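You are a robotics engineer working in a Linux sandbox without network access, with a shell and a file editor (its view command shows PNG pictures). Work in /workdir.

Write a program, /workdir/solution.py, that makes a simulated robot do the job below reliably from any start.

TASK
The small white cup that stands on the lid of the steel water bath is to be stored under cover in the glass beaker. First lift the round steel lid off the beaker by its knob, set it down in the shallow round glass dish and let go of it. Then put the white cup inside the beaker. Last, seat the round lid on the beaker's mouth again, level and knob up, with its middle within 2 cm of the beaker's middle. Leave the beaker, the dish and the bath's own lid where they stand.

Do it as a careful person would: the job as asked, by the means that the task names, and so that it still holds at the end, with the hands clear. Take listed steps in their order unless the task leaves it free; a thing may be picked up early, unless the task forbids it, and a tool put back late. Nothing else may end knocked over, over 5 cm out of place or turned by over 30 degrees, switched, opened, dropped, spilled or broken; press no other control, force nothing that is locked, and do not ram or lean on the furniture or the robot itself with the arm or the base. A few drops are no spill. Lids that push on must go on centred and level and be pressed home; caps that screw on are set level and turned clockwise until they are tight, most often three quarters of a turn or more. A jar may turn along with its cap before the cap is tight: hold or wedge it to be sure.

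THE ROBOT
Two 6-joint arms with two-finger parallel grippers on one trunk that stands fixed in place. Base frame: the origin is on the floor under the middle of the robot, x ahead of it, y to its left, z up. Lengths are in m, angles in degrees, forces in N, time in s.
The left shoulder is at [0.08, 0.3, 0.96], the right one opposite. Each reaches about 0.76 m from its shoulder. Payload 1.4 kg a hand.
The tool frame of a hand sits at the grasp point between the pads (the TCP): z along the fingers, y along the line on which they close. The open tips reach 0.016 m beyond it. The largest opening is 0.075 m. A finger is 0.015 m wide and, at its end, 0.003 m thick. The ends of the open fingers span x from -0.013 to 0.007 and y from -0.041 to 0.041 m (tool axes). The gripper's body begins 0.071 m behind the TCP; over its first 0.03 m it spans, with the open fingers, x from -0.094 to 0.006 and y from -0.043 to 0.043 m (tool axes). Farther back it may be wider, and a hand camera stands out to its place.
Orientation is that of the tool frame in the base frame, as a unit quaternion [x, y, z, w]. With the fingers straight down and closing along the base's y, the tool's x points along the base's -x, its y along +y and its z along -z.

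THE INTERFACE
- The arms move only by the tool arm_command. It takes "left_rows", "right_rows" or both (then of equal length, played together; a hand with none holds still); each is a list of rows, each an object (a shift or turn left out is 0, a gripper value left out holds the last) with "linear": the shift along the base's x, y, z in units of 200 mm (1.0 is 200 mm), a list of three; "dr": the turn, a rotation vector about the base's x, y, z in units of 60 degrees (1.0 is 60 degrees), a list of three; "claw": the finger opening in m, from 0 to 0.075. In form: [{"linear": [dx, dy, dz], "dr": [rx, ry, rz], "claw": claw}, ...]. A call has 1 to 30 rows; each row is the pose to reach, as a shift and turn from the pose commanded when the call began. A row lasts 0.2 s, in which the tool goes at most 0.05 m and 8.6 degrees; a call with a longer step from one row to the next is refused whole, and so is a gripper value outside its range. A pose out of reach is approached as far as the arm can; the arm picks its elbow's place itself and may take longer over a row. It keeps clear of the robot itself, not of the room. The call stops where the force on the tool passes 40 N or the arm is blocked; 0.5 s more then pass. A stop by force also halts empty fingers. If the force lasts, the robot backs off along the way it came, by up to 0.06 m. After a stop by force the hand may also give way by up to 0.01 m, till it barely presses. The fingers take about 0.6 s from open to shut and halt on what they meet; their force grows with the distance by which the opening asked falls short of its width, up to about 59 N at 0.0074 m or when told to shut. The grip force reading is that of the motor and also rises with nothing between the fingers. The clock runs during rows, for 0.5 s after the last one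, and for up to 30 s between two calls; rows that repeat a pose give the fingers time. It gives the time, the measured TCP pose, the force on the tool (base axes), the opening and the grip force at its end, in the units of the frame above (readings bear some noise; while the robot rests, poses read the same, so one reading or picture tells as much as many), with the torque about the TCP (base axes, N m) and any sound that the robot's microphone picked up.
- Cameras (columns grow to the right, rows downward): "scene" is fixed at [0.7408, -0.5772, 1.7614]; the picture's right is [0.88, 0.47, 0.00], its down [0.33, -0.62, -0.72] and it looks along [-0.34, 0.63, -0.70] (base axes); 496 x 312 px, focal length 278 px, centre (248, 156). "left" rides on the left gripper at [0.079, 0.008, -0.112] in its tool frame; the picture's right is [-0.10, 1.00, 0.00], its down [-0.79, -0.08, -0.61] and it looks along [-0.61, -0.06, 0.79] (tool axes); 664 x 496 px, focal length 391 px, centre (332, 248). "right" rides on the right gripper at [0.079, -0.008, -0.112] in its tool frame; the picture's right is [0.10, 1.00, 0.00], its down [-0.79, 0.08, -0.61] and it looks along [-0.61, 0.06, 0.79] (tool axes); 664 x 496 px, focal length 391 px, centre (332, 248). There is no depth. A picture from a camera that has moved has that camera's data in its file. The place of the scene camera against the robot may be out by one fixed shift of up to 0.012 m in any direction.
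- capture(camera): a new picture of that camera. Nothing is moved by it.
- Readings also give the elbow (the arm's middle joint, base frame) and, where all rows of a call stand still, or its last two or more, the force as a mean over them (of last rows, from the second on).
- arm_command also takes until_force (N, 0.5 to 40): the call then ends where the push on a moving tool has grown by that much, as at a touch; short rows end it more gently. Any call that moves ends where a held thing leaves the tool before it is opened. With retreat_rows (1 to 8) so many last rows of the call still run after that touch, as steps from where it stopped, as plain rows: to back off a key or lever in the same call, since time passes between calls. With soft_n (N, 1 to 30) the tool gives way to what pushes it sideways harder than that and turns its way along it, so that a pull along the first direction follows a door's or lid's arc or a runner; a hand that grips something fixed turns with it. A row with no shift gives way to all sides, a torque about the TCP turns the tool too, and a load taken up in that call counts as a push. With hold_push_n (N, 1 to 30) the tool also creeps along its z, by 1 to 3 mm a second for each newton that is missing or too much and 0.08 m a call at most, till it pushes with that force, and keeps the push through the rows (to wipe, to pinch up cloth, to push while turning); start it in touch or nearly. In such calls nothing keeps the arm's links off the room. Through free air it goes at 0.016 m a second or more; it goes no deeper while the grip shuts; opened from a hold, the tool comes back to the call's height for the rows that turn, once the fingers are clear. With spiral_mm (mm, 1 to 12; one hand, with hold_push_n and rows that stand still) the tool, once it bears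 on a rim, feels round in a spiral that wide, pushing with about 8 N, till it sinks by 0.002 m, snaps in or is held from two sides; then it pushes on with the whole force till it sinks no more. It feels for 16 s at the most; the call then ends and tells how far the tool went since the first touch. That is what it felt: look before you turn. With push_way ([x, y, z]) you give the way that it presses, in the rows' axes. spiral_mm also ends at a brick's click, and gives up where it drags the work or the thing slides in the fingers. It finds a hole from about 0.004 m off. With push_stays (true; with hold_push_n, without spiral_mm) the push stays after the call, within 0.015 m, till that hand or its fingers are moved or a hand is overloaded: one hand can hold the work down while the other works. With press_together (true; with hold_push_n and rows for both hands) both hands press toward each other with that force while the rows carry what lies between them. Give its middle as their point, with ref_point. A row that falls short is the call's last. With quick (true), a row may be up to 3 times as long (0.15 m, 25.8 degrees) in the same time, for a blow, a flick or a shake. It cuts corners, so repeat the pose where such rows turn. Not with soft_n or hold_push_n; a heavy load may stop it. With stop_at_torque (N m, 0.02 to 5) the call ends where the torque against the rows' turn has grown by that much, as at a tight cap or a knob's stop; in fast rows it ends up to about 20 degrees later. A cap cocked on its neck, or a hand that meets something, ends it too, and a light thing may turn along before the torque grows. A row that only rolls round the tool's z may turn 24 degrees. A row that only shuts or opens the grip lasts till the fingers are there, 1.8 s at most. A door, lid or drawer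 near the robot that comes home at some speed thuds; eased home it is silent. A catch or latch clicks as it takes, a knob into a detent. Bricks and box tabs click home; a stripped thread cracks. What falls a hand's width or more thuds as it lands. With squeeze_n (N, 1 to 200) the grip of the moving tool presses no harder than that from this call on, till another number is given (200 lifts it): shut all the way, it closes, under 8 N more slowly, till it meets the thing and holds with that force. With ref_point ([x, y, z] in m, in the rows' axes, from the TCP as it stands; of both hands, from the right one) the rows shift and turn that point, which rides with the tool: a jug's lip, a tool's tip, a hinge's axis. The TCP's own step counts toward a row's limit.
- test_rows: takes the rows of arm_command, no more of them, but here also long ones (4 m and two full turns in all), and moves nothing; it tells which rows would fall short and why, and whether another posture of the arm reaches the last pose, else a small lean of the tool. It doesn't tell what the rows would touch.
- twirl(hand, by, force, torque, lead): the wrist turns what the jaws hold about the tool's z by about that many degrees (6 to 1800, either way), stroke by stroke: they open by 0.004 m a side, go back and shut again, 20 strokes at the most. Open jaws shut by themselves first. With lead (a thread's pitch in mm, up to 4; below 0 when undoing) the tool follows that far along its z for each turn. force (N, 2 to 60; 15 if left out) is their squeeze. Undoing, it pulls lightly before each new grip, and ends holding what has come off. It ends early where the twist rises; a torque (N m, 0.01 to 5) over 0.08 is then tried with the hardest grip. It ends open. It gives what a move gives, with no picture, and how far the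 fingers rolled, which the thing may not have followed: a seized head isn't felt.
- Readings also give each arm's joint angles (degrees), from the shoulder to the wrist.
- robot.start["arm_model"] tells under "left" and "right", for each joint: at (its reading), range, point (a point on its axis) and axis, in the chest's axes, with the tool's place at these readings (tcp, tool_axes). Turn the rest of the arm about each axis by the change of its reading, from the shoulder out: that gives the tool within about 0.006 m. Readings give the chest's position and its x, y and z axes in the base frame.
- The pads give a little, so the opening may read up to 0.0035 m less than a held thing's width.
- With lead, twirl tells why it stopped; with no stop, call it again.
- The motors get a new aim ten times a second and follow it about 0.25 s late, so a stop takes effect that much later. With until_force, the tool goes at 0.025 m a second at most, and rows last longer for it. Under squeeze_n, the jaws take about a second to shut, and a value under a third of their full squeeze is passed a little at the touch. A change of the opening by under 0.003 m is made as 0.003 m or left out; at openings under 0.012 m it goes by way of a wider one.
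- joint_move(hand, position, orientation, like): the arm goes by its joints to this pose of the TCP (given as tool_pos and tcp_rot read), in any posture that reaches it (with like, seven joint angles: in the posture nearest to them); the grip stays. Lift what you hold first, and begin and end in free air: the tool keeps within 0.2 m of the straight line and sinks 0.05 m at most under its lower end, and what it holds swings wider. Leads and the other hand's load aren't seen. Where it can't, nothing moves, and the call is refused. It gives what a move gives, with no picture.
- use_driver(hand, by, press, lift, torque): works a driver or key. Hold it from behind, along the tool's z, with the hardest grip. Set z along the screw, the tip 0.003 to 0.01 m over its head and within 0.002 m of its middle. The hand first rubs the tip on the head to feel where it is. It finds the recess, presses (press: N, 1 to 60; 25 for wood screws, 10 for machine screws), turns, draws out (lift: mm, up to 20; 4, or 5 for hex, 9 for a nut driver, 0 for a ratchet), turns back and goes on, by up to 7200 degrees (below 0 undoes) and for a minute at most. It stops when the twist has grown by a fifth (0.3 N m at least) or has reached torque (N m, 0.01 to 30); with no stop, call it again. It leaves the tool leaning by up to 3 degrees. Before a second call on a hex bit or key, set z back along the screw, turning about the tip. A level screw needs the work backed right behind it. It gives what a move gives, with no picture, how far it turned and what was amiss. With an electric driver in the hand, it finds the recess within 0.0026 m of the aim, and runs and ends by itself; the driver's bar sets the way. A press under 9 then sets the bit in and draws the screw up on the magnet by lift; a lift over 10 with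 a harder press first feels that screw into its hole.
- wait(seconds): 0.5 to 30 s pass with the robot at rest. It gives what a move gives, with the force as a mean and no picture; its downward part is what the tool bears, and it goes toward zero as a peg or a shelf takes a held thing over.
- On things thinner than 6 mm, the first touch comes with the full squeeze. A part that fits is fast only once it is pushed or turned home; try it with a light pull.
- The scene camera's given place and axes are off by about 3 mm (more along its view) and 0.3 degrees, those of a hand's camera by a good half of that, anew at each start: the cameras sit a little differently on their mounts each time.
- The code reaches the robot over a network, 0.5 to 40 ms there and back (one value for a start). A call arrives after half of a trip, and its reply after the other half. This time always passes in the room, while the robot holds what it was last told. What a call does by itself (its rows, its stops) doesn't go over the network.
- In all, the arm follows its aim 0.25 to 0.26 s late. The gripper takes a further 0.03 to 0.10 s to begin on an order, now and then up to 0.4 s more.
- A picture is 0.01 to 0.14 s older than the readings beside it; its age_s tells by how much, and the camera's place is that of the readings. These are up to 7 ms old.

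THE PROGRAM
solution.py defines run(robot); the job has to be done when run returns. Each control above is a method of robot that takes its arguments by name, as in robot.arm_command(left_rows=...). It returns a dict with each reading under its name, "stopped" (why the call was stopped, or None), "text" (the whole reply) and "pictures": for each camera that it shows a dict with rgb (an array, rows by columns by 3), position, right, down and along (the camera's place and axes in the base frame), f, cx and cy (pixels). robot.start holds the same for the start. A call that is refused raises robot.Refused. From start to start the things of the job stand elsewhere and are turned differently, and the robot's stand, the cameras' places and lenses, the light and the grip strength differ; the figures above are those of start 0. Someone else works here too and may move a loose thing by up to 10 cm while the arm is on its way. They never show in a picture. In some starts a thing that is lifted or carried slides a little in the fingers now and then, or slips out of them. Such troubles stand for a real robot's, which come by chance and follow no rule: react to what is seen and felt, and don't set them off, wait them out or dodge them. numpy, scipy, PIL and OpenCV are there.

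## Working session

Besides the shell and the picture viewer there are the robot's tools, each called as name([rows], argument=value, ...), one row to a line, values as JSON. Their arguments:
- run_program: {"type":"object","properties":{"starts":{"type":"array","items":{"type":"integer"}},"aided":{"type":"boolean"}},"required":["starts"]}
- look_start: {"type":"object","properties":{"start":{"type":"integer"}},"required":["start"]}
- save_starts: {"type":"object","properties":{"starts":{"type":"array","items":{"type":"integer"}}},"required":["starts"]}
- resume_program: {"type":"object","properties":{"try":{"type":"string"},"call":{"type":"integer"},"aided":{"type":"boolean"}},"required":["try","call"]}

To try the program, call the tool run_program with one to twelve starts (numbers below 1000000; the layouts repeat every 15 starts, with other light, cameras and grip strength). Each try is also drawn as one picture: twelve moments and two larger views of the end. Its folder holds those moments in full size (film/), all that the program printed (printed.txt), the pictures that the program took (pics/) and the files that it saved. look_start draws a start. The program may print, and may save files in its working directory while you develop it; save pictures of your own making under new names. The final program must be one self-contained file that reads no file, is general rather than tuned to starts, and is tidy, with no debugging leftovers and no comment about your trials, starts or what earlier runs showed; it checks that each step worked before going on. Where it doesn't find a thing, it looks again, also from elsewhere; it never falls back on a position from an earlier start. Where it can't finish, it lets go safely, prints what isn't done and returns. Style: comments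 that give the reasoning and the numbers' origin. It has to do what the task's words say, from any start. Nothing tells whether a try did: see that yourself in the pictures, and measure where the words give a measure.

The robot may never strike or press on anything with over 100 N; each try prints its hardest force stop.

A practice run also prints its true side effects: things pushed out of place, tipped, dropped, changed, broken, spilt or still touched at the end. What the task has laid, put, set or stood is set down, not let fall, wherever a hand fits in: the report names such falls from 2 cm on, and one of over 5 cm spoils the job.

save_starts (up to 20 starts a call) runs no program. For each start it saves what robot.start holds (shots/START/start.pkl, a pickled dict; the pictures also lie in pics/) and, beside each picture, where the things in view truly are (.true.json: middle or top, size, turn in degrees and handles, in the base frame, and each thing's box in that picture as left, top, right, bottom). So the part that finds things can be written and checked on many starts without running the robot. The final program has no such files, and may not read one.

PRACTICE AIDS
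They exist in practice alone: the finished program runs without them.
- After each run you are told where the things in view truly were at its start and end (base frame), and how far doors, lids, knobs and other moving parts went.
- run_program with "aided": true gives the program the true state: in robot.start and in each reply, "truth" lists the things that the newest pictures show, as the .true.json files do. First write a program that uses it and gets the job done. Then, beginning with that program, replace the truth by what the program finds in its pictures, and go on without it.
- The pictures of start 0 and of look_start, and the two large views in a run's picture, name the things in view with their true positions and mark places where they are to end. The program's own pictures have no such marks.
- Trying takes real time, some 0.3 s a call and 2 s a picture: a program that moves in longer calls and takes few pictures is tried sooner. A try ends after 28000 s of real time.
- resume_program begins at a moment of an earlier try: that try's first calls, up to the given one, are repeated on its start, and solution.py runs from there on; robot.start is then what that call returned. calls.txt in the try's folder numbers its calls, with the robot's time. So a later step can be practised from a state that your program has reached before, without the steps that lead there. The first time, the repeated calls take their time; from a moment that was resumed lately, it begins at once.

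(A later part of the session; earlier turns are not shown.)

View /workdir/dev/a.png

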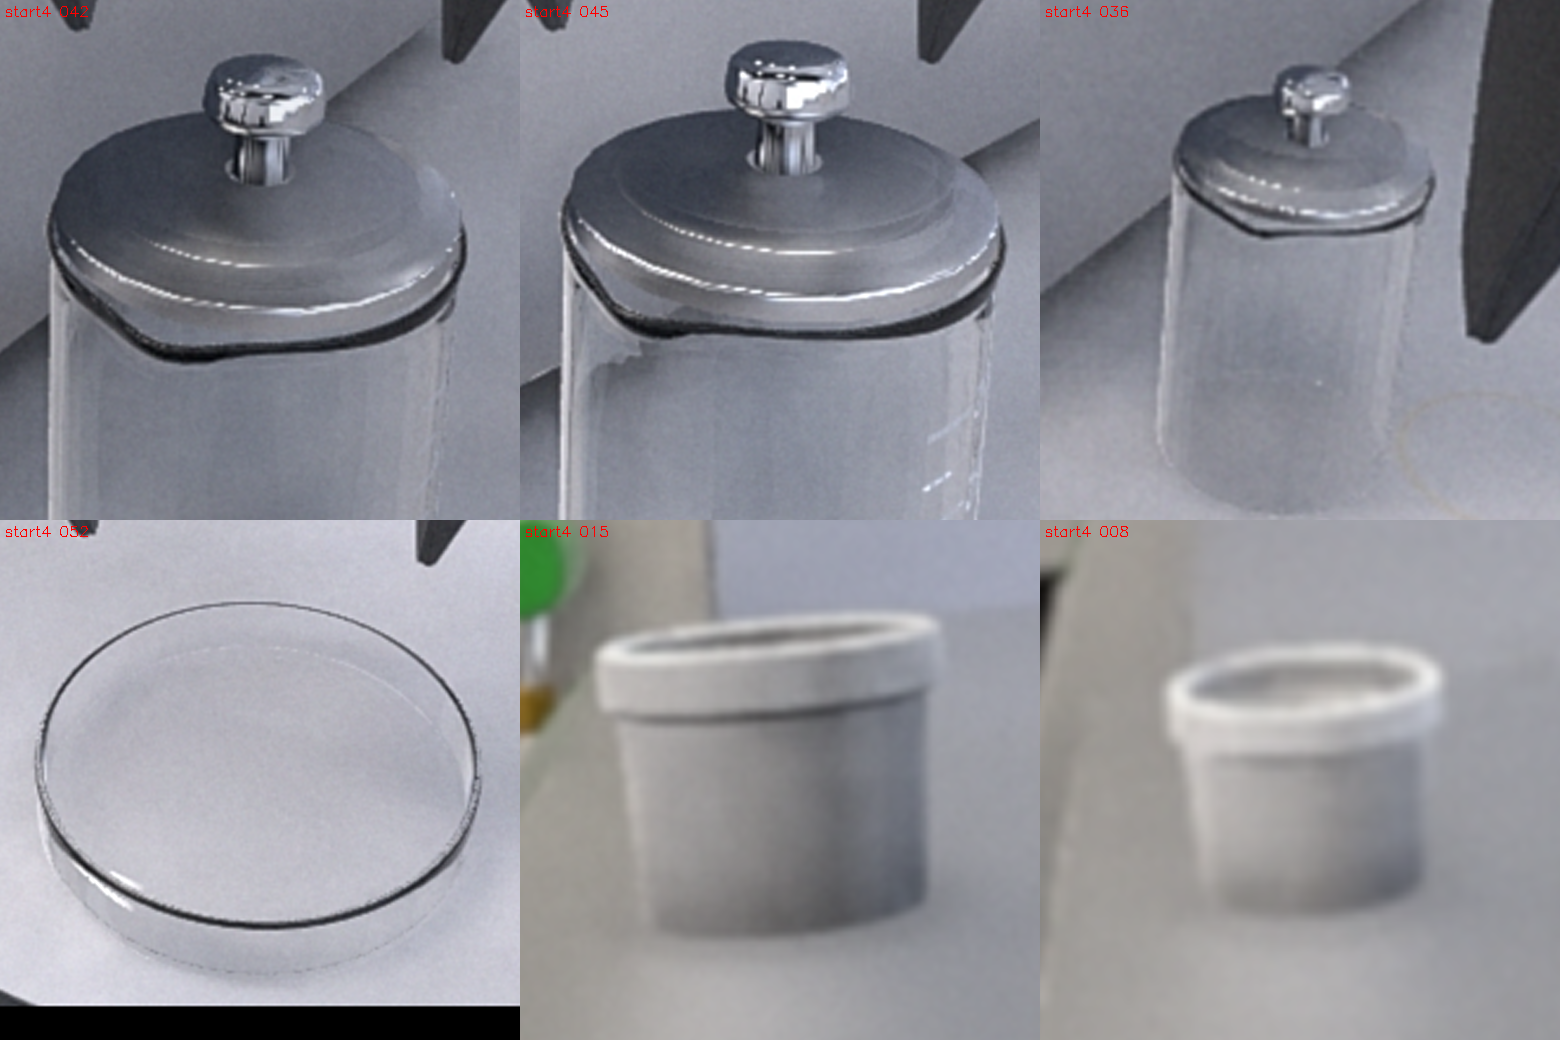

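View /workdir/dev/b.png

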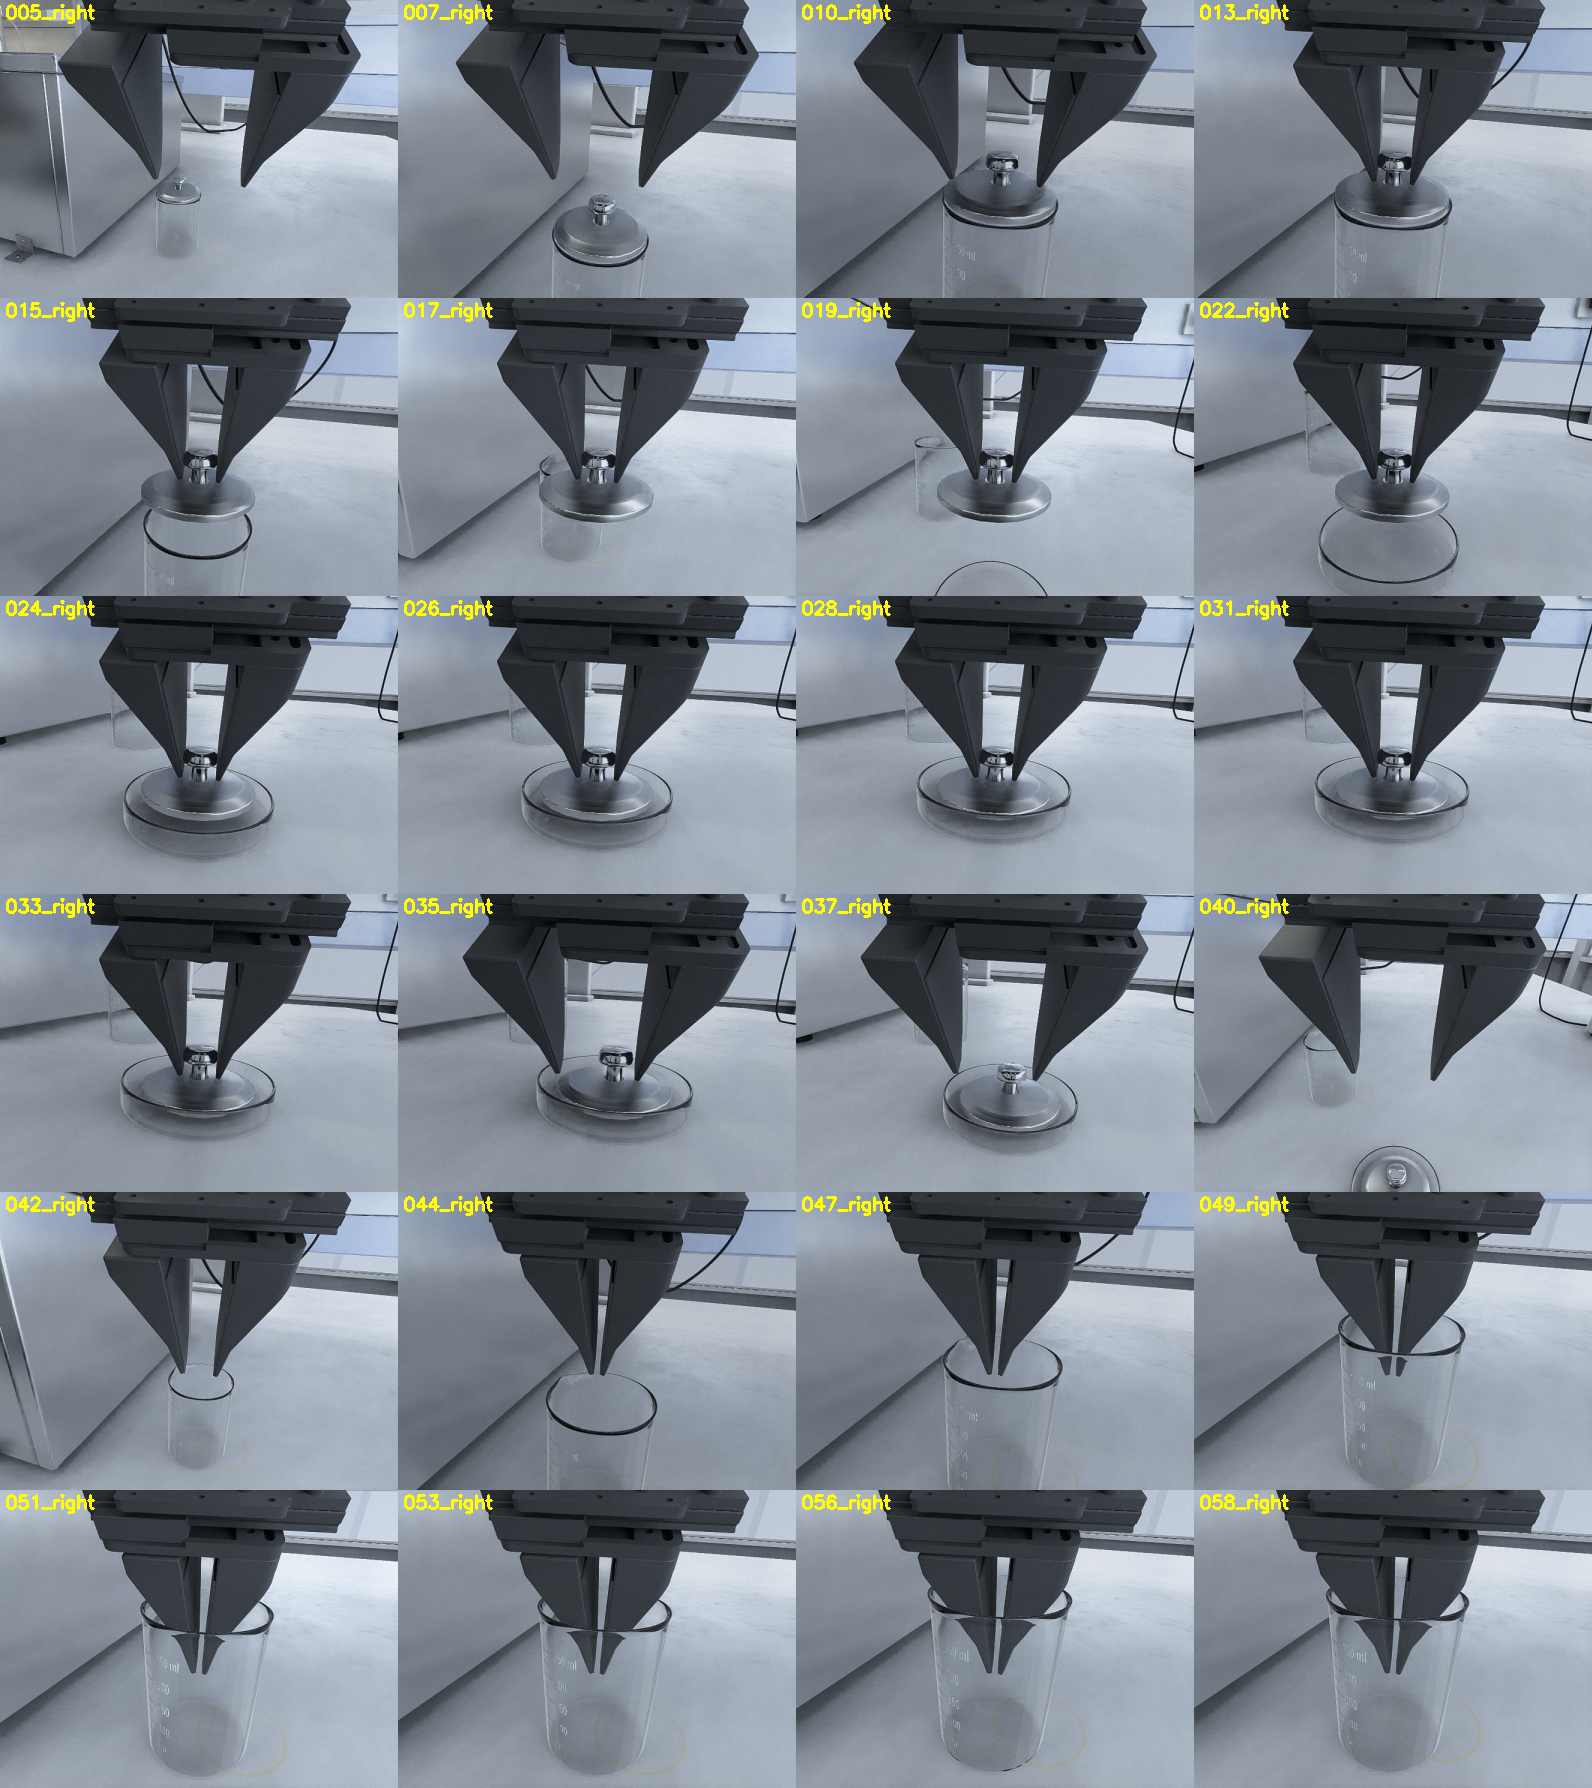

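```bash
cd /workdir; mkdir -p src; cat > src/arm0.py <<'E'
import numpy as np
import cv2
from scipy.spatial.transform import Rotation

UP = np.array([0.0, 0.0, 1.0])

def turn(vector):
    return cv2.Rodrigues(np.asarray(vector, float))[0]

def turn_between(new, old):
    return Rotation.from_matrix(new @ old.T).as_rotvec()

def attitude(yaw, pitch, lean=0.0):
    yaw, pitch, lean = np.radians([yaw, pitch, lean])
    return turn([0, 0, yaw]) @ turn([lean, 0, 0]) @ turn([0, -pitch, 0]) @ np.diag([-1.0, 1.0, -1.0])

class Arm:
    def __init__(self, robot, side):
        self.robot, self.side = robot, side
        model = robot.start["arm_model"][side]
        self.real = [i for i, axis in enumerate(model["axis"]) if np.any(axis)]
        chest = np.array(robot.start["chest position"])
        self.zero = np.radians(model["at"])[self.real]
        self.limits = np.radians(model["range"])[self.real]
        self.pivots = np.array(model["point"])[self.real] + chest
        axes = np.array(model["axis"])[self.real]
        self.axes = axes / np.linalg.norm(axes, axis=1, keepdims=True)
        self.tool = np.array(model["tcp"]) + chest, Rotation.from_matrix(np.array(model["tool_axes"]).T).as_matrix()
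        self.play = np.zeros(6)
        self.slack = np.zeros(6)
        self.read(robot.start)

    def read(self, reply):
        self.pos = np.array(reply[self.side + "_tool_pos"])
        self.rot = Rotation.from_quat(reply[self.side + "_tcp_rot"]).as_matrix()
        self.width = reply[self.side + "_width"]
        self.q = self.inverse(self.pos, self.rot, np.radians(reply[self.side + "_joint angles"])[self.real])

    def forward(self, q):
        rot, shift, pivots, axes = np.eye(3), np.zeros(3), [], []
        for pivot, axis, angle in zip(self.pivots, self.axes, q - self.zero):
            pivots.append(rot @ pivot + shift)
            axes.append(rot @ axis)
            rot = rot @ turn(axis * angle)
            shift = pivots[-1] - rot @ pivot
        pos = rot @ self.tool[0] + shift
        return pos, rot @ self.tool[1], np.hstack([np.cross(axes, pos - pivots), axes]).T

    def inverse(self, pos, rot, q):
        for _ in range(40):
            at, facing, jacobian = self.forward(q)
            error = np.r_[pos - at, turn_between(rot, facing)]
            if np.abs(error).max() < 2e-5:
                break
            step = np.linalg.solve(jacobian.T @ jacobian + 1e-5 * np.eye(6), jacobian.T @ error)
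            q = q + step / max(1.0, np.abs(step).max() / 0.3)
            q[2] = max(q[2], np.radians(15))
        return q

    def send(self, rows, **options):
        reply = self.robot.arm_command(**{self.side + "_rows": rows}, **options)
        self.read(reply)
        return reply

    def measure_play(self):
        pos, rot, jacobian = self.forward(self.q)
        swing = np.radians([2, 2, 2, 2, 2, 2])
        ends = []
        q0=self.q.copy()
        prev=np.zeros(6)
        for s in (1,-1,1):
            d=s*swing/2
            a=self.forward(q0+prev); b=self.forward(q0+d); prev=d
            rows=[{"linear": list((b[0]-a[0])*f / 0.2), "dr": list(np.degrees(turn_between(b[1],a[1]))*f / 60)} for f in (0.33,0.67,1,1)]
            self.send(rows); ends.append(self.q.copy())
        self.play=(swing-(ends[2]-ends[1]))/2
        self.slack=self.play.copy()

    def move(self, pos, rot, step=0.03, hold=1, **options):
        shift, swing = pos - self.pos, turn_between(rot, self.rot)
        count = int(max(1, np.ceil(np.linalg.norm(shift) / step), np.ceil(np.degrees(np.linalg.norm(swing)) / 6)))
        start = self.forward(self.q + self.slack)
        q, slack, rows = self.q, self.slack, []
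        for share in np.arange(1, count + 1) / count:
            new = self.inverse(self.pos + shift * share, turn(swing * share) @ self.rot, q)
            slack = np.where(np.abs(new - q) > np.radians(0.04)/count, np.sign(new - q) * self.play, slack)
            q = new
            at, facing, _ = self.forward(q + slack)
            rows.append({"linear": list((at - start[0]) / 0.2), "dr": list(np.degrees(turn_between(facing, start[1])) / 60)})
        q0=self.q
        reply = self.send(rows + rows[-1:] * hold, **options)
        self.dbg=(q0,q,self.q,self.slack,slack)
        self.slack = np.clip(slack + q - self.q, -self.play, self.play)
        return reply
E
cat > dev/t_motion.py <<'E'
import pickle
def run(robot):
    np.set_printoptions(precision=2,suppress=True,linewidth=200)
    rng=np.random.default_rng(0); L=[]
    a=Arm(robot,'right')
    a.move(np.array([a.pos[0]-0.02,a.pos[1],1.025]),a.rot)
    for p,R in ((np.array([0.40,-0.3,1.08]),attitude(0,30)),(np.array([0.58,-0.42,1.05]),attitude(0,45)),(np.array([0.58,-0.45,1.2]),attitude(0,68))):
        a.move(p,R); a.measure_play(); print('play',np.degrees(a.play)); E=[]
        for i in range(12):
            t=p+rng.normal(size=3)*(0.002 if i%3 else 0.012)
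            if i%3: t=a.pos+rng.normal(size=3)*0.002
            a.move(t,R,step=0.01); E.append(np.r_[(a.pos-t)*1e3,np.degrees(turn_between(a.rot,R))]); L.append((a.play,a.dbg,E[-1]))
        print('rms',np.sqrt(np.mean(np.square(E),0)),'max',np.abs(E).max(0))
    pickle.dump(L,open('log.pkl','wb'))
E
cat src/arm0.py dev/t_motion.py > solution.py; python - <<'E'
import pickle,numpy as np,sys
sys.path.insert(0,'/workdir'); import solution as S
class R: start=pickle.load(open('/workdir/shots/0/start.pkl','rb'))
a=S.Arm(R,'right'); print(np.degrees(a.q),a.forward(a.q)[0],a.pos, np.degrees(a.limits))
for p,r in ((np.array([0.58,-0.42,1.05]),S.attitude(0,45)),(np.array([0.58,-0.45,1.2]),S.attitude(0,68))):
    q=a.inverse(p,r,a.q); print(np.degrees(q),a.forward(q)[0])
E
```

```text
[  0.24719486   7.89547827 118.31912491  53.44239748  90.22716302
  -0.20841523] [ 0.30669997 -0.29980015  0.8845001 ] [ 0.3067 -0.2998  0.8845] [[-148.  173.]
 [ -88.  118.]
 [   2.  175.]
 [ -88.   88.]
 [   2.  178.]
 [-118.  118.]]
[-15.46132814  30.71632893  58.08482278  47.25621962  79.12906324
 -11.06171479] [ 0.57999271 -0.41999756  1.04999403]
[-21.41108059  24.06474406  48.24947668  41.14717239  70.20954151
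  -8.35019508] [ 0.57999945 -0.44999977  1.19999932]
```

run_program(starts=[0,1,2], aided=true)

```text
start 0: the program ran to its end; ended at 57 s after 49 calls; force stops 0; side effects: none; picture: runs/006_start0/film.png
truly, at the start (base frame, m): plug middle [0.593, -0.172, 1.008], turned -115.0 degrees; petri dish middle [0.447, -0.264, 0.907], turned 127.0 degrees; small white cup middle [0.619, 0.335, 1.198], turned -90.0 degrees; lab beaker middle [0.594, -0.17, 0.947], turned -115.0 degrees; air pump middle [0.483, 0.504, 0.949], turned -15.0 degrees; outer rig lead middle [0.384, 0.697, 0.781]
truly, at the end (base frame, m): plug middle [0.593, -0.172, 1.008], turned -115.0 degrees; petri dish middle [0.447, -0.264, 0.907], turned 127.0 degrees; small white cup middle [0.619, 0.335, 1.198], turned -90.0 degrees; lab beaker middle [0.594, -0.17, 0.947], turned -115.0 degrees; air pump middle [0.483, 0.504, 0.949], turned -15.0 degrees; outer rig lead middle [0.384, 0.697, 0.781]; warming bath cord middle [0.942, -0.183, 1.148]
play [0.16 0.59 0.35 0.39 0.09 0.22]
rms [0.78 0.43 1.9  0.1  0.36 0.19] max [1.33 0.77 3.6  0.17 0.85 0.39]
play [0.09 0.72 0.19 0.34 0.03 0.32]
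rms [1.15 0.64 2.54 0.23 0.32 0.15] max [2.15 1.34 4.34 0.36 0.59 0.3 ]
play [0.2  0.81 0.22 0.6  0.32 0.31]
rms [1.17 0.78 4.57 0.3  0.65 0.17] max [2.35 1.66 8.21 0.6  1.26 0.32]

start 1: the program ran to its end; ended at 58 s after 49 calls; force stops 0; side effects: none; picture: runs/006_start1/film.png
truly, at the start (base frame, m): plug middle [0.464, -0.189, 1.008], turned -140.0 degrees; petri dish middle [0.474, -0.405, 0.907], turned 120.0 degrees; small white cup middle [0.619, 0.335, 1.198], turned -90.0 degrees; lab beaker middle [0.465, -0.188, 0.947], turned -139.0 degrees; air pump middle [0.483, 0.504, 0.949], turned -15.0 degrees; air pump knob middle [0.468, 0.503, 1.004], turned to 0.0 degrees (shut 0.0, open 270.0); outer rig lead middle [0.384, 0.697, 0.781]; inner rig lead middle [0.387, 0.722, 0.779]
truly, at the end (base frame, m): plug middle [0.464, -0.189, 1.008], turned -140.0 degrees; petri dish middle [0.474, -0.405, 0.907], turned 120.0 degrees; small white cup middle [0.619, 0.335, 1.198], turned -90.0 degrees; lab beaker middle [0.465, -0.188, 0.947], turned -139.0 degrees; air pump middle [0.483, 0.504, 0.949], turned -15.0 degrees; air pump knob middle [0.468, 0.503, 1.004], turned to 0.0 degrees (shut 0.0, open 270.0); outer rig lead middle [0.384, 0.697, 0.781]; inner rig lead middle [0.387, 0.722, 0.779]
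truly, parts that move: air pump knob turns from 0 (shut) to 270 (open) degrees: 0 at the start, 0 to 0 on the way, 0 at the end
play [0.21 0.52 0.29 0.42 0.3  0.35]
rms [1.49 0.63 1.91 0.11 0.35 0.14] max [2.79 1.29 3.6  0.22 0.6  0.22]
play [0.29 0.79 0.39 0.42 0.25 0.57]
rms [0.91 1.34 2.08 0.27 0.38 0.16] max [1.67 2.56 4.22 0.49 0.59 0.32]
play [0.2  0.78 0.08 0.08 0.26 0.33]
rms [1.19 0.79 2.79 0.18 0.37 0.22] max [2.7  1.43 4.93 0.35 0.65 0.35]

start 2: the program ran to its end; ended at 57 s after 49 calls; force stops 0; side effects: none; picture: runs/006_start2/film.png
truly, at the start (base frame, m): plug middle [0.514, -0.16, 1.008], turned -122.0 degrees; petri dish middle [0.534, -0.368, 0.907], turned 72.0 degrees; small white cup middle [0.619, 0.335, 1.198], turned -90.0 degrees; lab beaker middle [0.515, -0.158, 0.947], turned -122.0 degrees; air pump middle [0.483, 0.504, 0.949], turned -15.0 degrees; air pump knob middle [0.468, 0.503, 1.004], turned to 0.0 degrees (shut 0.0, open 270.0); outer rig lead middle [0.384, 0.697, 0.781]
truly, at the end (base frame, m): plug middle [0.514, -0.16, 1.008], turned -122.0 degrees; petri dish middle [0.534, -0.368, 0.907], turned 72.0 degrees; small white cup middle [0.619, 0.335, 1.198], turned -90.0 degrees; lab beaker middle [0.515, -0.158, 0.947], turned -122.0 degrees; air pump middle [0.483, 0.504, 0.949], turned -15.0 degrees; air pump knob middle [0.468, 0.503, 1.004], turned to 0.0 degrees (shut 0.0, open 270.0); outer rig lead middle [0.384, 0.697, 0.781]; warming bath cord middle [0.942, -0.183, 1.148]
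truly, parts that move: air pump knob turns from 0 (shut) to 270 (open) degrees: 0 at the start, 0 to 0 on the way, 0 at the end
play [0.18 0.47 0.44 0.37 0.19 0.16]
rms [1.24 0.63 1.42 0.17 0.13 0.12] max [1.79 1.79 4.09 0.3  0.27 0.2 ]
play [ 0.35  1.04 -0.12  0.55  0.39  0.45]
rms [1.95 0.94 5.4  0.31 0.82 0.19] max [3.21 2.14 9.38 0.56 1.31 0.41]
play [0.19 0.79 0.28 0.57 0.34 0.42]
rms [0.8  0.77 2.32 0.14 0.38 0.24] max [1.6  2.03 5.71 0.29 0.84 0.54]
```

```bash
cd /workdir; python - <<'E'
import pickle,numpy as np
np.set_printoptions(precision=2,suppress=True,linewidth=220)
L=pickle.load(open('runs/006_start2/log.pkl','rb'))
for play,(q0,q,qm,s0,s1),E in L[:36]:
    d=np.degrees
    cmd=d(q+s1-q0-s0); got=d(qm-q0)
    print(' | '.join(f'{c:5.2f} {g:5.2f}' for c,g in zip(cmd,got)),E[:3])
E
```

```text
-1.51 -1.05 |  0.94  1.07 | -4.09 -3.36 |  1.23  1.34 | -1.37 -0.85 | -1.58 -1.30 [ 0.19  0.19 -0.09]
 0.66  0.21 |  0.48  0.66 |  0.01 -0.47 | -1.09 -0.30 |  0.45 -0.09 |  0.68  0.36 [ 1.19 -0.09  0.71]
-0.02  0.06 | -1.84 -0.95 |  2.09  1.96 | -0.62 -0.90 |  0.10  0.22 | -0.37 -0.12 [ 1.45  0.04 -1.71]
-1.66 -1.10 | -2.98 -3.10 |  4.66  4.56 | -1.94 -1.57 | -1.04 -0.27 | -1.12 -0.79 [-0.61  0.33  0.5 ]
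-0.46 -0.63 |  1.49  0.33 | -1.69 -0.64 |  0.92  0.22 | -0.59 -1.04 | -0.42 -0.59 [-1.33  0.23  0.8 ]
 0.02 -0.24 | -1.18 -0.18 |  0.95  0.10 |  0.32  0.08 |  0.37  0.02 |  0.03 -0.12 [ 0.84 -0.58 -0.14]
 1.39  0.97 | -0.61 -0.24 |  0.66  0.23 |  0.08  0.22 |  0.92  0.57 |  1.15  0.69 [ 1.22 -1.79  0.11]
 0.01  0.15 | -0.25 -0.57 | -0.98 -0.00 |  0.40  0.45 |  0.15  0.29 |  0.09  0.07 [-1.69  0.36  0.83]
 0.39  0.39 |  1.25  0.19 | -0.73 -0.57 |  0.31  0.24 |  0.20  0.25 |  0.36  0.56 [-1.79  0.34  1.27]
 3.97  3.91 |  4.24  4.19 | -9.49 -9.31 |  5.57  5.05 |  1.98  1.80 |  3.44  3.19 [ 1.07  0.4  -0.12]
 0.02  0.07 | -1.05 -0.07 | -0.31 -1.39 |  0.70  1.72 |  0.03  0.13 |  0.14  0.04 [-1.78 -0.19  4.09]
-0.79 -0.48 |  1.07  0.32 |  0.19  0.15 | -0.33 -0.27 | -0.61 -0.44 | -0.67 -0.24 [ 0.31  0.77 -0.88]
-3.10 -2.51 |  1.55  2.32 | -9.20 -9.87 |  6.56  7.14 | -2.78 -2.32 | -2.74 -1.93 [ 0.14 -0.26 -5.27]
 1.11  0.51 | -1.78 -0.32 |  0.95  0.42 | -1.96 -1.22 |  1.07  0.65 |  1.21  0.64 [ 0.43 -0.24  1.53]
-0.77 -0.34 |  3.63  1.33 | -3.27 -1.86 |  3.21  1.95 | -0.84 -0.57 | -0.97 -0.53 [-3.21 -0.36 -7.94]
 0.72  0.33 | -8.61 -6.02 | 11.61  9.13 | -7.43 -5.32 |  0.80  0.53 |  0.93  0.39 [ 2.85 -0.46  9.38]
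-0.79 -0.36 |  2.79  0.96 | -0.86 -0.16 |  2.45  1.50 | -0.85 -0.42 | -0.98 -0.47 [-2.33 -0.64 -8.52]
-0.04 -0.01 | -2.29 -0.48 |  0.61  0.74 | -2.38 -2.17 |  0.60  0.37 |  0.72  0.45 [ 2.11 -0.79  0.92]
 4.63  4.23 | -0.94 -1.61 |  5.75  6.68 | -5.51 -6.23 |  2.88  2.78 |  3.04  2.95 [1.75 0.41 3.29]
-0.73 -0.31 |  2.73  0.90 | -1.81 -0.65 |  1.93  0.81 | -0.81 -0.35 | -0.93 -0.51 [-0.52 -1.03 -2.82]
-0.42 -0.39 |  0.36  0.29 | -0.81 -0.40 |  0.89  0.41 | -0.30 -0.19 | -0.31 -0.22 [-0.27 -1.05 -2.55]
-3.40 -3.64 | -2.77 -0.75 | -2.42 -3.93 |  3.73  4.98 | -2.36 -2.61 | -2.49 -2.74 [-2.14 -2.14  5.95]
 0.01  0.06 |  2.29  0.56 | -0.32 -0.45 |  1.51  1.39 |  0.53  0.11 |  0.64  0.32 [-2.92  1.45 -5.5 ]
 0.66  0.24 | -3.03 -0.78 |  2.08  1.51 | -2.38 -1.42 |  0.23  0.20 |  0.01  0.13 [-0.85 -0.09 -2.23]
 1.20  1.02 |  0.69  1.30 | -4.87 -4.54 |  0.77  1.30 |  1.26  1.18 | -1.16 -0.52 [ 0.75 -2.03 -5.71]
-0.50 -0.13 | -3.44 -2.49 |  5.17  5.11 | -3.86 -3.74 | -0.86 -0.17 |  0.71  0.24 [ 0.85 -0.42  0.04]
 0.75  0.45 |  1.80  0.17 | -0.86 -0.16 |  1.19  0.35 |  1.00  0.54 | -0.02  0.15 [ 0.18  0.16 -1.77]
 0.94  0.89 |  5.52  5.89 | -14.36 -15.19 |  8.57  8.89 |  0.86  0.52 |  0.56  0.08 [0.6  0.27 1.2 ]
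 0.20  0.27 |  1.25  0.67 | -2.41 -1.09 |  1.40  0.51 |  0.31  0.61 |  0.22  0.39 [ 0.85 -0.14 -1.37]
-0.59 -0.23 |  1.20  1.94 | -2.69 -4.41 |  1.54  2.70 | -0.86 -0.48 | -0.91 -0.38 [-0.18  0.51  0.74]
-2.88 -2.82 | -12.37 -10.90 | 25.83 25.07 | -14.10 -13.24 | -2.61 -2.64 | -1.18 -1.15 [ 0.87  0.3  -3.1 ]
 0.02  0.01 | -1.04 -1.46 |  2.73  3.71 | -2.44 -2.88 |  0.76  0.53 |  0.87  0.50 [-1.1  -0.69 -2.13]
-0.26 -0.27 |  1.36  0.21 | -1.05 -0.72 |  1.48  0.90 | -0.92 -0.78 | -0.94 -0.68 [-0.34  0.07 -3.03]
 0.72  0.36 |  0.31  0.38 |  0.74  0.24 | -2.00 -1.60 |  0.98  0.65 |  0.97  0.72 [ 1.6  -0.94  0.74]
 0.20  0.18 |  0.55  0.38 | -1.71 -0.98 |  1.71  1.06 | -0.49 -0.12 | -0.75 -0.40 [-0.1   0.07 -0.54]
-0.77 -0.31 |  0.88  0.62 | -1.13 -0.94 |  0.28  0.27 | -0.36 -0.33 | -0.17 -0.35 [-0.76  0.97  0.98]
```

```bash
cd /workdir; cat > dev/t_motion.py <<'E'
import pickle
def run(robot):
    np.set_printoptions(precision=2,suppress=True,linewidth=200)
    rng=np.random.default_rng(0); L=[]
    a=Arm(robot,'right'); cmd=[a.pos.copy(),a.rot.copy(),a.q.copy()]
    def to(p,R,n,hold,tag):
        sh=p-cmd[0]; sw=turn_between(R,cmd[1])
        rows=[{"linear":list(sh*f/0.2),"dr":list(np.degrees(sw)*f/60)} for f in list(np.arange(1,n+1)/n)+[1]*hold]
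        r=a.send(rows); cmd[0]=p; cmd[1]=R; cmd[2]=a.inverse(p,R,a.q); L.append((tag,cmd[2],a.q,a.pos-p,r['clock'],r['right_joint angles'],r['right_wrist_force']))
    def toq(q,tag,n=1,hold=1):
        p,R,_=a.forward(q); to(p,R,n,hold,tag)
    def wait():
        r=robot.wait(seconds=1.0); a.read(r); L.append(('wait',cmd[2],a.q,a.pos-cmd[0],r['clock'],r['right_joint angles'],r['right_wrist_force']))
    to(np.array([a.pos[0]-0.02,a.pos[1],1.025]),a.rot,5,1,'up')
    to(np.array([0.40,-0.3,1.08]),attitude(0,30),6,1,'mid')
    to(np.array([0.56,-0.42,1.05]),attitude(0,45),6,1,'go'); wait(); wait()
    for s in [1]*7+[-1]*9:
        toq(cmd[2]+s*np.radians([0.25,0.3,-0.3,0.3,0.25,0.25]),'stair')
    wait()
    for s in (1,-1):
        toq(cmd[2]+s*np.radians([2,2,-2,2,2,2]),'big',3); wait()
    for s in (1,-1):
        toq(cmd[2]+s*np.radians([2,2,-2,2,2,2]),'slow',10); wait()
    for s in (1,-1):
        toq(cmd[2]+s*np.radians([2,2,-2,2,2,2]),'fast',1); wait()
    for s in (1,-1,-1,1):
        toq(cmd[2]+s*np.radians([0,0,3,0,0,0]),'j3',3)
    for s in (1,-1,-1,1):
        toq(cmd[2]+s*np.radians([0,3,0,0,0,0]),'j2',3)
    pickle.dump(L,open('log.pkl','wb'))
E
cat src/arm0.py dev/t_motion.py > solution.py
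```

```text
(no output)
```

run_program(starts=[2], aided=true)

```text
start 2: the program ran to its end; ended at 54 s after 42 calls; force stops 0; side effects: none; picture: runs/007_start2/film.png
truly, at the start (base frame, m): plug middle [0.514, -0.16, 1.008], turned -122.0 degrees; petri dish middle [0.534, -0.368, 0.907], turned 72.0 degrees; small white cup middle [0.619, 0.335, 1.198], turned -90.0 degrees; lab beaker middle [0.515, -0.158, 0.947], turned -122.0 degrees; air pump middle [0.483, 0.504, 0.949], turned -15.0 degrees; air pump knob middle [0.468, 0.503, 1.004], turned to 0.0 degrees (shut 0.0, open 270.0); outer rig lead middle [0.384, 0.697, 0.781]
truly, at the end (base frame, m): plug middle [0.514, -0.16, 1.008], turned -122.0 degrees; petri dish middle [0.534, -0.368, 0.907], turned 72.0 degrees; small white cup middle [0.619, 0.335, 1.198], turned -90.0 degrees; lab beaker middle [0.515, -0.158, 0.947], turned -122.0 degrees; air pump middle [0.483, 0.504, 0.949], turned -15.0 degrees; air pump knob middle [0.468, 0.503, 1.004], turned to 0.0 degrees (shut 0.0, open 270.0); outer rig lead middle [0.384, 0.697, 0.781]
truly, parts that move: air pump knob turns from 0 (shut) to 270 (open) degrees: 0 at the start, 0 to 0 on the way, 0 at the end
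```

```bash
cd /workdir; python - <<'E'
import pickle,numpy as np
np.set_printoptions(precision=2,suppress=True,linewidth=220,floatmode='fixed',sign=' ')
L=pickle.load(open('runs/007_start2/log.pkl','rb'))
q0=L[2][1]
for tag,qc,qm,e,t,j,F in L:
    d=np.degrees
    print(f'{tag:5s}',d(qc-q0),'lag',d(qc-qm),np.round(e*1e3,1),F)
E
```

```text
up    [ 16.54 -25.07  27.79  40.78  11.58  11.39] lag [-0.17 -0.61 -0.41  0.44 -0.11 -0.06] [ 1.10  0.40 -4.00] [-0.3, -0.4, -2.4]
mid   [ 16.20 -25.09  17.34  21.60  11.37  11.61] lag [-0.16 -0.17 -0.17 -0.23 -0.13  0.11] [-1.00  0.50 -2.20] [-0.3, 1.3, -0.8]
go    [ 0.00  0.00  0.00  0.00  0.00  0.00] lag [-0.16  0.75 -0.64 -0.25 -0.50 -0.32] [-3.50  1.30  1.50] [0.0, 0.2, 0.1]
wait  [ 0.00  0.00  0.00  0.00  0.00  0.00] lag [-0.19  0.75 -0.68 -0.19 -0.55 -0.44] [-3.40  1.40  1.30] [-3.8, 2.1, -1.9]
wait  [ 0.00  0.00  0.00  0.00  0.00  0.00] lag [-0.17  0.74 -0.64 -0.22 -0.54 -0.43] [-3.40  1.30  1.40] [-4.8, 1.2, -2.0]
stair [ 0.25  0.30 -0.30  0.30  0.25  0.25] lag [-0.03  1.08 -1.12  0.35 -0.15 -0.12] [-3.30  0.90  2.60] [0.1, 0.9, 0.3]
stair [ 0.50  0.59 -0.59  0.59  0.50  0.50] lag [ 0.06  0.72 -0.51  0.26 -0.04  0.04] [-1.60 -0.20  3.40] [3.9, -1.3, 3.2]
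stair [ 0.75  0.89 -0.89  0.89  0.75  0.75] lag [ 0.20  0.89 -0.70  0.48  0.16  0.34] [-1.80 -1.20  4.20] [-3.3, 1.6, -1.4]
stair [ 1.00  1.19 -1.19  1.19  1.00  1.00] lag [ 0.17  1.10 -0.90  0.70  0.23  0.51] [-1.70 -0.80  5.20] [-2.1, -0.6, -0.4]
stair [ 1.25  1.49 -1.49  1.49  1.25  1.25] lag [ 0.20  0.94 -1.09  0.84  0.38  0.14] [-1.40 -0.40  3.00] [-6.2, 1.0, -3.0]
stair [ 1.50  1.79 -1.79  1.79  1.50  1.50] lag [ 0.20  0.78 -0.94  0.74  0.25 -0.03] [-1.20 -0.70  2.30] [-8.7, 1.1, -3.2]
stair [ 1.75  2.09 -2.09  2.09  1.75  1.75] lag [ 0.12  0.52 -0.49  0.50  0.10  0.08] [-0.40 -0.80  2.50] [-1.3, -0.7, -0.1]
stair [ 1.50  1.79 -1.79  1.79  1.50  1.50] lag [ 0.02  0.17 -0.10  0.15 -0.05 -0.06] [-0.00 -0.20  1.10] [1.1, -0.5, 0.7]
stair [ 1.25  1.49 -1.49  1.49  1.25  1.25] lag [-0.09 -0.11  0.19 -0.18 -0.21 -0.21] [ 0.10  0.40 -0.10] [-2.6, 0.4, -1.8]
stair [ 1.00  1.19 -1.18  1.19  1.00  1.00] lag [-0.27 -0.33 -0.24  0.40 -0.28 -0.23] [ 1.60  1.40 -3.60] [3.8, -0.4, 0.8]
stair [ 0.75  0.89 -0.88  0.89  0.75  0.75] lag [-0.30 -0.58  0.06  0.02 -0.38 -0.32] [ 1.50  1.50 -4.70] [2.6, 0.0, 0.4]
stair [ 0.50  0.59 -0.58  0.59  0.50  0.50] lag [-0.22 -0.83  0.29 -0.19 -0.19 -0.17] [ 1.60  1.20 -5.70] [3.2, -0.8, 0.8]
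stair [ 0.25  0.29 -0.28  0.29  0.25  0.25] lag [-0.28 -0.61 -0.06  0.10 -0.32 -0.32] [ 1.50  1.50 -5.50] [4.7, -1.2, 2.2]
stair [ 0.00 -0.01  0.02 -0.01  0.00  0.00] lag [-0.27 -0.91  0.29 -0.28 -0.44 -0.49] [ 1.40  1.20 -6.70] [3.0, -1.1, 0.5]
stair [-0.25 -0.31  0.32 -0.31 -0.25 -0.25] lag [-0.24 -0.66  0.03 -0.11 -0.33 -0.16] [ 1.00  1.10 -5.90] [6.4, -0.7, 3.2]
stair [-0.50 -0.61  0.62 -0.61 -0.50 -0.50] lag [-0.37 -0.96  0.36 -0.46 -0.50 -0.32] [ 1.30  1.80 -7.10] [2.0, 0.5, -0.3]
wait  [-0.50 -0.61  0.62 -0.61 -0.50 -0.50] lag [-0.35 -0.98  0.40 -0.49 -0.49 -0.31] [ 1.30  1.70 -7.00] [2.0, 0.2, 0.2]
big   [ 1.50  1.39 -1.38  1.39  1.50  1.50] lag [ 0.22  0.74 -0.59  0.39  0.29  0.43] [-1.50 -1.10  3.50] [-5.5, 0.8, -1.4]
wait  [ 1.50  1.39 -1.38  1.39  1.50  1.50] lag [ 0.20  0.72 -0.53  0.36  0.28  0.42] [-1.40 -1.00  3.60] [-4.7, 1.5, -2.0]
big   [-0.50 -0.61  0.62 -0.61 -0.50 -0.50] lag [-0.21 -0.72 -0.16 -0.09 -0.37 -0.22] [ 0.60  0.90 -7.60] [3.1, 0.1, 0.8]
wait  [-0.50 -0.61  0.62 -0.61 -0.50 -0.50] lag [-0.21 -0.73 -0.13 -0.12 -0.37 -0.22] [ 0.60  0.90 -7.50] [3.6, 0.1, -0.4]
slow  [ 1.50  1.39 -1.38  1.39  1.50  1.50] lag [ 0.15  1.05 -1.29  0.84 -0.21  0.18] [-2.30 -1.50  2.40] [-4.6, 0.4, -2.3]
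wait  [ 1.50  1.39 -1.38  1.39  1.50  1.50] lag [ 0.13  1.02 -1.23  0.80 -0.22  0.16] [-2.20 -1.40  2.50] [-4.7, 1.6, -1.9]
slow  [-0.50 -0.61  0.62 -0.61 -0.50 -0.50] lag [-0.18 -0.82  0.57 -0.48 -0.25 -0.15] [ 1.30  0.70 -4.50] [4.5, 0.0, 2.4]
wait  [-0.50 -0.61  0.62 -0.61 -0.50 -0.50] lag [-0.18 -0.82  0.54 -0.45 -0.25 -0.15] [ 1.30  0.70 -4.60] [4.3, -0.6, 2.1]
fast  [ 1.50  1.39 -1.38  1.39  1.50  1.50] lag [ 0.26  0.84 -0.79  0.49  0.08  0.18] [-2.00 -1.80  3.20] [-3.9, 0.0, -1.1]
wait  [ 1.50  1.39 -1.38  1.39  1.50  1.50] lag [ 0.25  0.82 -0.76  0.48  0.07  0.17] [-1.90 -1.70  3.20] [-3.9, 0.4, -1.6]
fast  [-0.50 -0.61  0.62 -0.61 -0.50 -0.50] lag [-0.39 -1.13  0.85 -0.54 -0.59 -0.08] [ 2.50  1.20 -5.50] [5.7, -0.8, 2.3]
wait  [-0.50 -0.61  0.62 -0.61 -0.50 -0.50] lag [-0.31 -1.07  0.79 -0.55 -0.54 -0.02] [ 2.10  0.70 -5.40] [5.6, -1.0, 2.3]
j3    [-0.50 -0.61  3.62 -0.61 -0.50 -0.50] lag [-0.21 -0.43  0.10  0.06 -0.45 -0.04] [ 1.20  0.20 -3.00] [4.2, 0.7, 0.5]
j3    [-0.50 -0.61  0.62 -0.61 -0.50 -0.50] lag [-0.21 -0.23 -0.63  0.01 -0.40 -0.09] [-1.00  1.10 -6.30] [-0.5, 1.8, -1.9]
j3    [-0.50 -0.61 -2.38 -0.61 -0.50 -0.50] lag [-0.20 -0.20 -0.68  0.14 -0.22 -0.03] [-0.40  1.30 -6.10] [-1.4, 0.6, -2.3]
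j3    [-0.50 -0.61  0.62 -0.61 -0.50 -0.50] lag [-0.21  0.02 -0.16  0.55 -0.27 -0.05] [ 1.70  0.70  0.30] [2.5, -0.3, 2.2]
j2    [-0.50  2.39  0.62 -0.61 -0.50 -0.50] lag [-0.18  0.69 -0.31  0.31 -0.18 -0.11] [-0.30  1.30  4.60] [-2.1, 0.6, -0.2]
j2    [-0.50 -0.61  0.62 -0.61 -0.50 -0.50] lag [-0.12 -0.84 -0.20  0.17 -0.13 -0.12] [ 1.50  0.40 -8.20] [2.2, -0.8, -0.5]
j2    [-0.50 -3.61  0.62 -0.61 -0.50 -0.50] lag [-0.14 -0.72 -0.04 -0.18 -0.01 -0.04] [ 1.00  1.00 -6.90] [4.3, -2.0, 1.9]
j2    [-0.50 -0.61  0.62 -0.61 -0.50 -0.50] lag [-0.16  0.91 -0.35  0.22 -0.05 -0.13] [-1.30  1.80  6.00] [-1.8, 0.5, -0.1]
```

```bash
cd /workdir; python - <<'E'
import pickle,numpy as np
np.set_printoptions(precision=2,suppress=True,linewidth=220,floatmode='fixed',sign=' ')
L=pickle.load(open('runs/007_start2/log.pkl','rb'))
import solution as S
class R: start=pickle.load(open('/workdir/shots/2/start.pkl','rb'))
a=S.Arm(R,'right')
q0=L[2][1]
for tag,qc,qm,e,t,j,F in L[:34]:
    d=np.degrees; j=np.array(j)[[0,1,3,4,5,6]]
    print(f'{tag:5s}','lag',d(qc)-j,'pose-joint',d(qm)-j,np.round((a.forward(qm)[0]-a.forward(np.radians(j))[0])*1e3,1))
E
```

```text
up    lag [-0.11 -0.70 -0.35  0.40 -0.07  0.01] pose-joint [ 0.06 -0.09  0.06 -0.04  0.04  0.07] [-0.10  0.20  0.10]
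mid   lag [-0.16 -0.21 -0.11 -0.28 -0.08  0.14] pose-joint [ 0.01 -0.04  0.06 -0.06  0.05  0.03] [-0.00 -0.10 -0.00]
go    lag [-0.15  0.78 -0.74 -0.18 -0.35 -0.38] pose-joint [ 0.01  0.02 -0.11  0.07  0.15 -0.05] [ 0.00 -0.40  0.30]
wait  lag [-0.15  0.78 -0.74 -0.18 -0.35 -0.38] pose-joint [ 0.03  0.02 -0.06  0.01  0.21  0.07] [ 0.10 -0.30  0.10]
wait  lag [-0.15  0.78 -0.74 -0.18 -0.35 -0.38] pose-joint [ 0.02  0.04 -0.10  0.04  0.20  0.06] [ 0.10 -0.40  0.20]
stair lag [-0.00  0.98 -1.04  0.32 -0.20 -0.13] pose-joint [ 0.03 -0.10  0.08 -0.03 -0.04 -0.01] [-0.20  0.50  0.40]
stair lag [ 0.05  0.67 -0.43  0.31 -0.05  0.12] pose-joint [-0.01 -0.05  0.08  0.05 -0.01  0.08] [-0.50  0.10 -0.20]
stair lag [ 0.20  0.87 -0.73  0.51  0.20  0.27] pose-joint [-0.00 -0.02 -0.03  0.03  0.05 -0.07] [-0.10 -0.20  0.30]
stair lag [ 0.25  1.17 -1.03  0.91  0.35  0.52] pose-joint [ 0.08  0.07 -0.13  0.21  0.12  0.01] [-0.20  0.50 -0.30]
stair lag [ 0.20  0.97 -1.03  0.81  0.40  0.07] pose-joint [ 0.00  0.03  0.06 -0.03  0.03 -0.07] [-0.00 -0.10 -0.60]
stair lag [ 0.25  0.87 -1.03  0.91  0.25 -0.08] pose-joint [ 0.05  0.09 -0.09  0.17  0.01 -0.04] [-0.20  0.50 -0.60]
stair lag [ 0.20  0.57 -0.53  0.51  0.10  0.17] pose-joint [ 0.08  0.05 -0.04  0.01  0.00  0.09] [ 0.30  0.70 -0.20]
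stair lag [ 0.05  0.27 -0.23  0.31 -0.05 -0.07] pose-joint [ 0.03  0.10 -0.13  0.16  0.01 -0.01] [-0.00  0.30 -0.40]
stair lag [-0.10 -0.03  0.07  0.01 -0.30 -0.23] pose-joint [-0.01  0.08 -0.12  0.19 -0.09 -0.02] [-0.20  0.20 -0.30]
stair lag [-0.25 -0.24 -0.32  0.51 -0.24 -0.17] pose-joint [ 0.02  0.10 -0.08  0.10  0.03  0.05] [-0.00  0.10 -0.60]
stair lag [-0.30 -0.54 -0.02  0.11 -0.39 -0.32] pose-joint [ 0.00  0.04 -0.08  0.08 -0.01 -0.01] [-0.00  0.10 -0.10]
stair lag [-0.25 -0.84  0.28 -0.19 -0.24 -0.17] pose-joint [-0.03 -0.01 -0.01 -0.00 -0.06 -0.01] [-0.00 -0.10  0.10]
stair lag [-0.30 -0.54 -0.12  0.21 -0.39 -0.42] pose-joint [-0.02  0.07 -0.06  0.11 -0.07 -0.10] [-0.10 -0.00 -0.50]
stair lag [-0.25 -0.84  0.18 -0.19 -0.44 -0.47] pose-joint [ 0.02  0.07 -0.11  0.09 -0.00  0.01] [ 0.10  0.20 -0.10]
stair lag [-0.20 -0.64 -0.02  0.01 -0.29 -0.12] pose-joint [ 0.04  0.03 -0.05  0.12  0.04  0.03] [-0.20  0.30 -0.20]
stair lag [-0.25 -0.94  0.28 -0.29 -0.44 -0.27] pose-joint [ 0.12  0.03 -0.08  0.16  0.05  0.04] [-0.10  1.00 -0.10]
wait  lag [-0.25 -0.94  0.28 -0.29 -0.44 -0.27] pose-joint [ 0.10  0.04 -0.12  0.19  0.04  0.03] [-0.10  0.90  0.00]
big   lag [ 0.25  0.66 -0.52  0.41  0.26  0.43] pose-joint [ 0.03 -0.08  0.07  0.01 -0.03 -0.00] [-0.30  0.40  0.20]
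wait  lag [ 0.25  0.66 -0.52  0.41  0.26  0.43] pose-joint [ 0.05 -0.06  0.02  0.04 -0.02  0.01] [-0.20  0.50  0.30]
big   lag [-0.15 -0.74 -0.12 -0.09 -0.24 -0.17] pose-joint [ 0.06 -0.02  0.05 -0.00  0.13  0.05] [-0.10  0.30 -0.20]
wait  lag [-0.15 -0.74 -0.12 -0.09 -0.24 -0.17] pose-joint [ 0.06 -0.01  0.01  0.02  0.13  0.05] [-0.10  0.30 -0.10]
slow  lag [ 0.15  1.06 -1.32  0.91 -0.24  0.13] pose-joint [ 0.00  0.02 -0.03  0.07 -0.04 -0.05] [-0.10  0.10 -0.10]
wait  lag [ 0.15  1.06 -1.32  0.91 -0.24  0.13] pose-joint [ 0.02  0.04 -0.09  0.10 -0.03 -0.04] [-0.00  0.20  0.00]
slow  lag [-0.15 -0.94  0.78 -0.59 -0.24 -0.17] pose-joint [ 0.03 -0.11  0.21 -0.12  0.01 -0.03] [-0.20  0.30 -0.20]
wait  lag [-0.15 -0.94  0.78 -0.59 -0.24 -0.17] pose-joint [ 0.03 -0.12  0.24 -0.14  0.01 -0.03] [-0.20  0.30 -0.30]
fast  lag [ 0.25  0.76 -0.72  0.51  0.06  0.23] pose-joint [-0.01 -0.08  0.07  0.02 -0.02  0.04] [-0.40  0.10  0.20]
wait  lag [ 0.25  0.76 -0.72  0.51  0.06  0.23] pose-joint [ 0.00 -0.06  0.04  0.02 -0.01  0.05] [-0.30  0.20  0.20]
fast  lag [-0.35 -1.14  0.88 -0.49 -0.54 -0.07] pose-joint [ 0.04 -0.01  0.03  0.05  0.05  0.01] [-0.20  0.30 -0.30]
wait  lag [-0.25 -1.04  0.78 -0.49 -0.54 -0.07] pose-joint [ 0.06  0.04 -0.01  0.06 -0.01 -0.05] [ 0.00  0.50 -0.40]
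```

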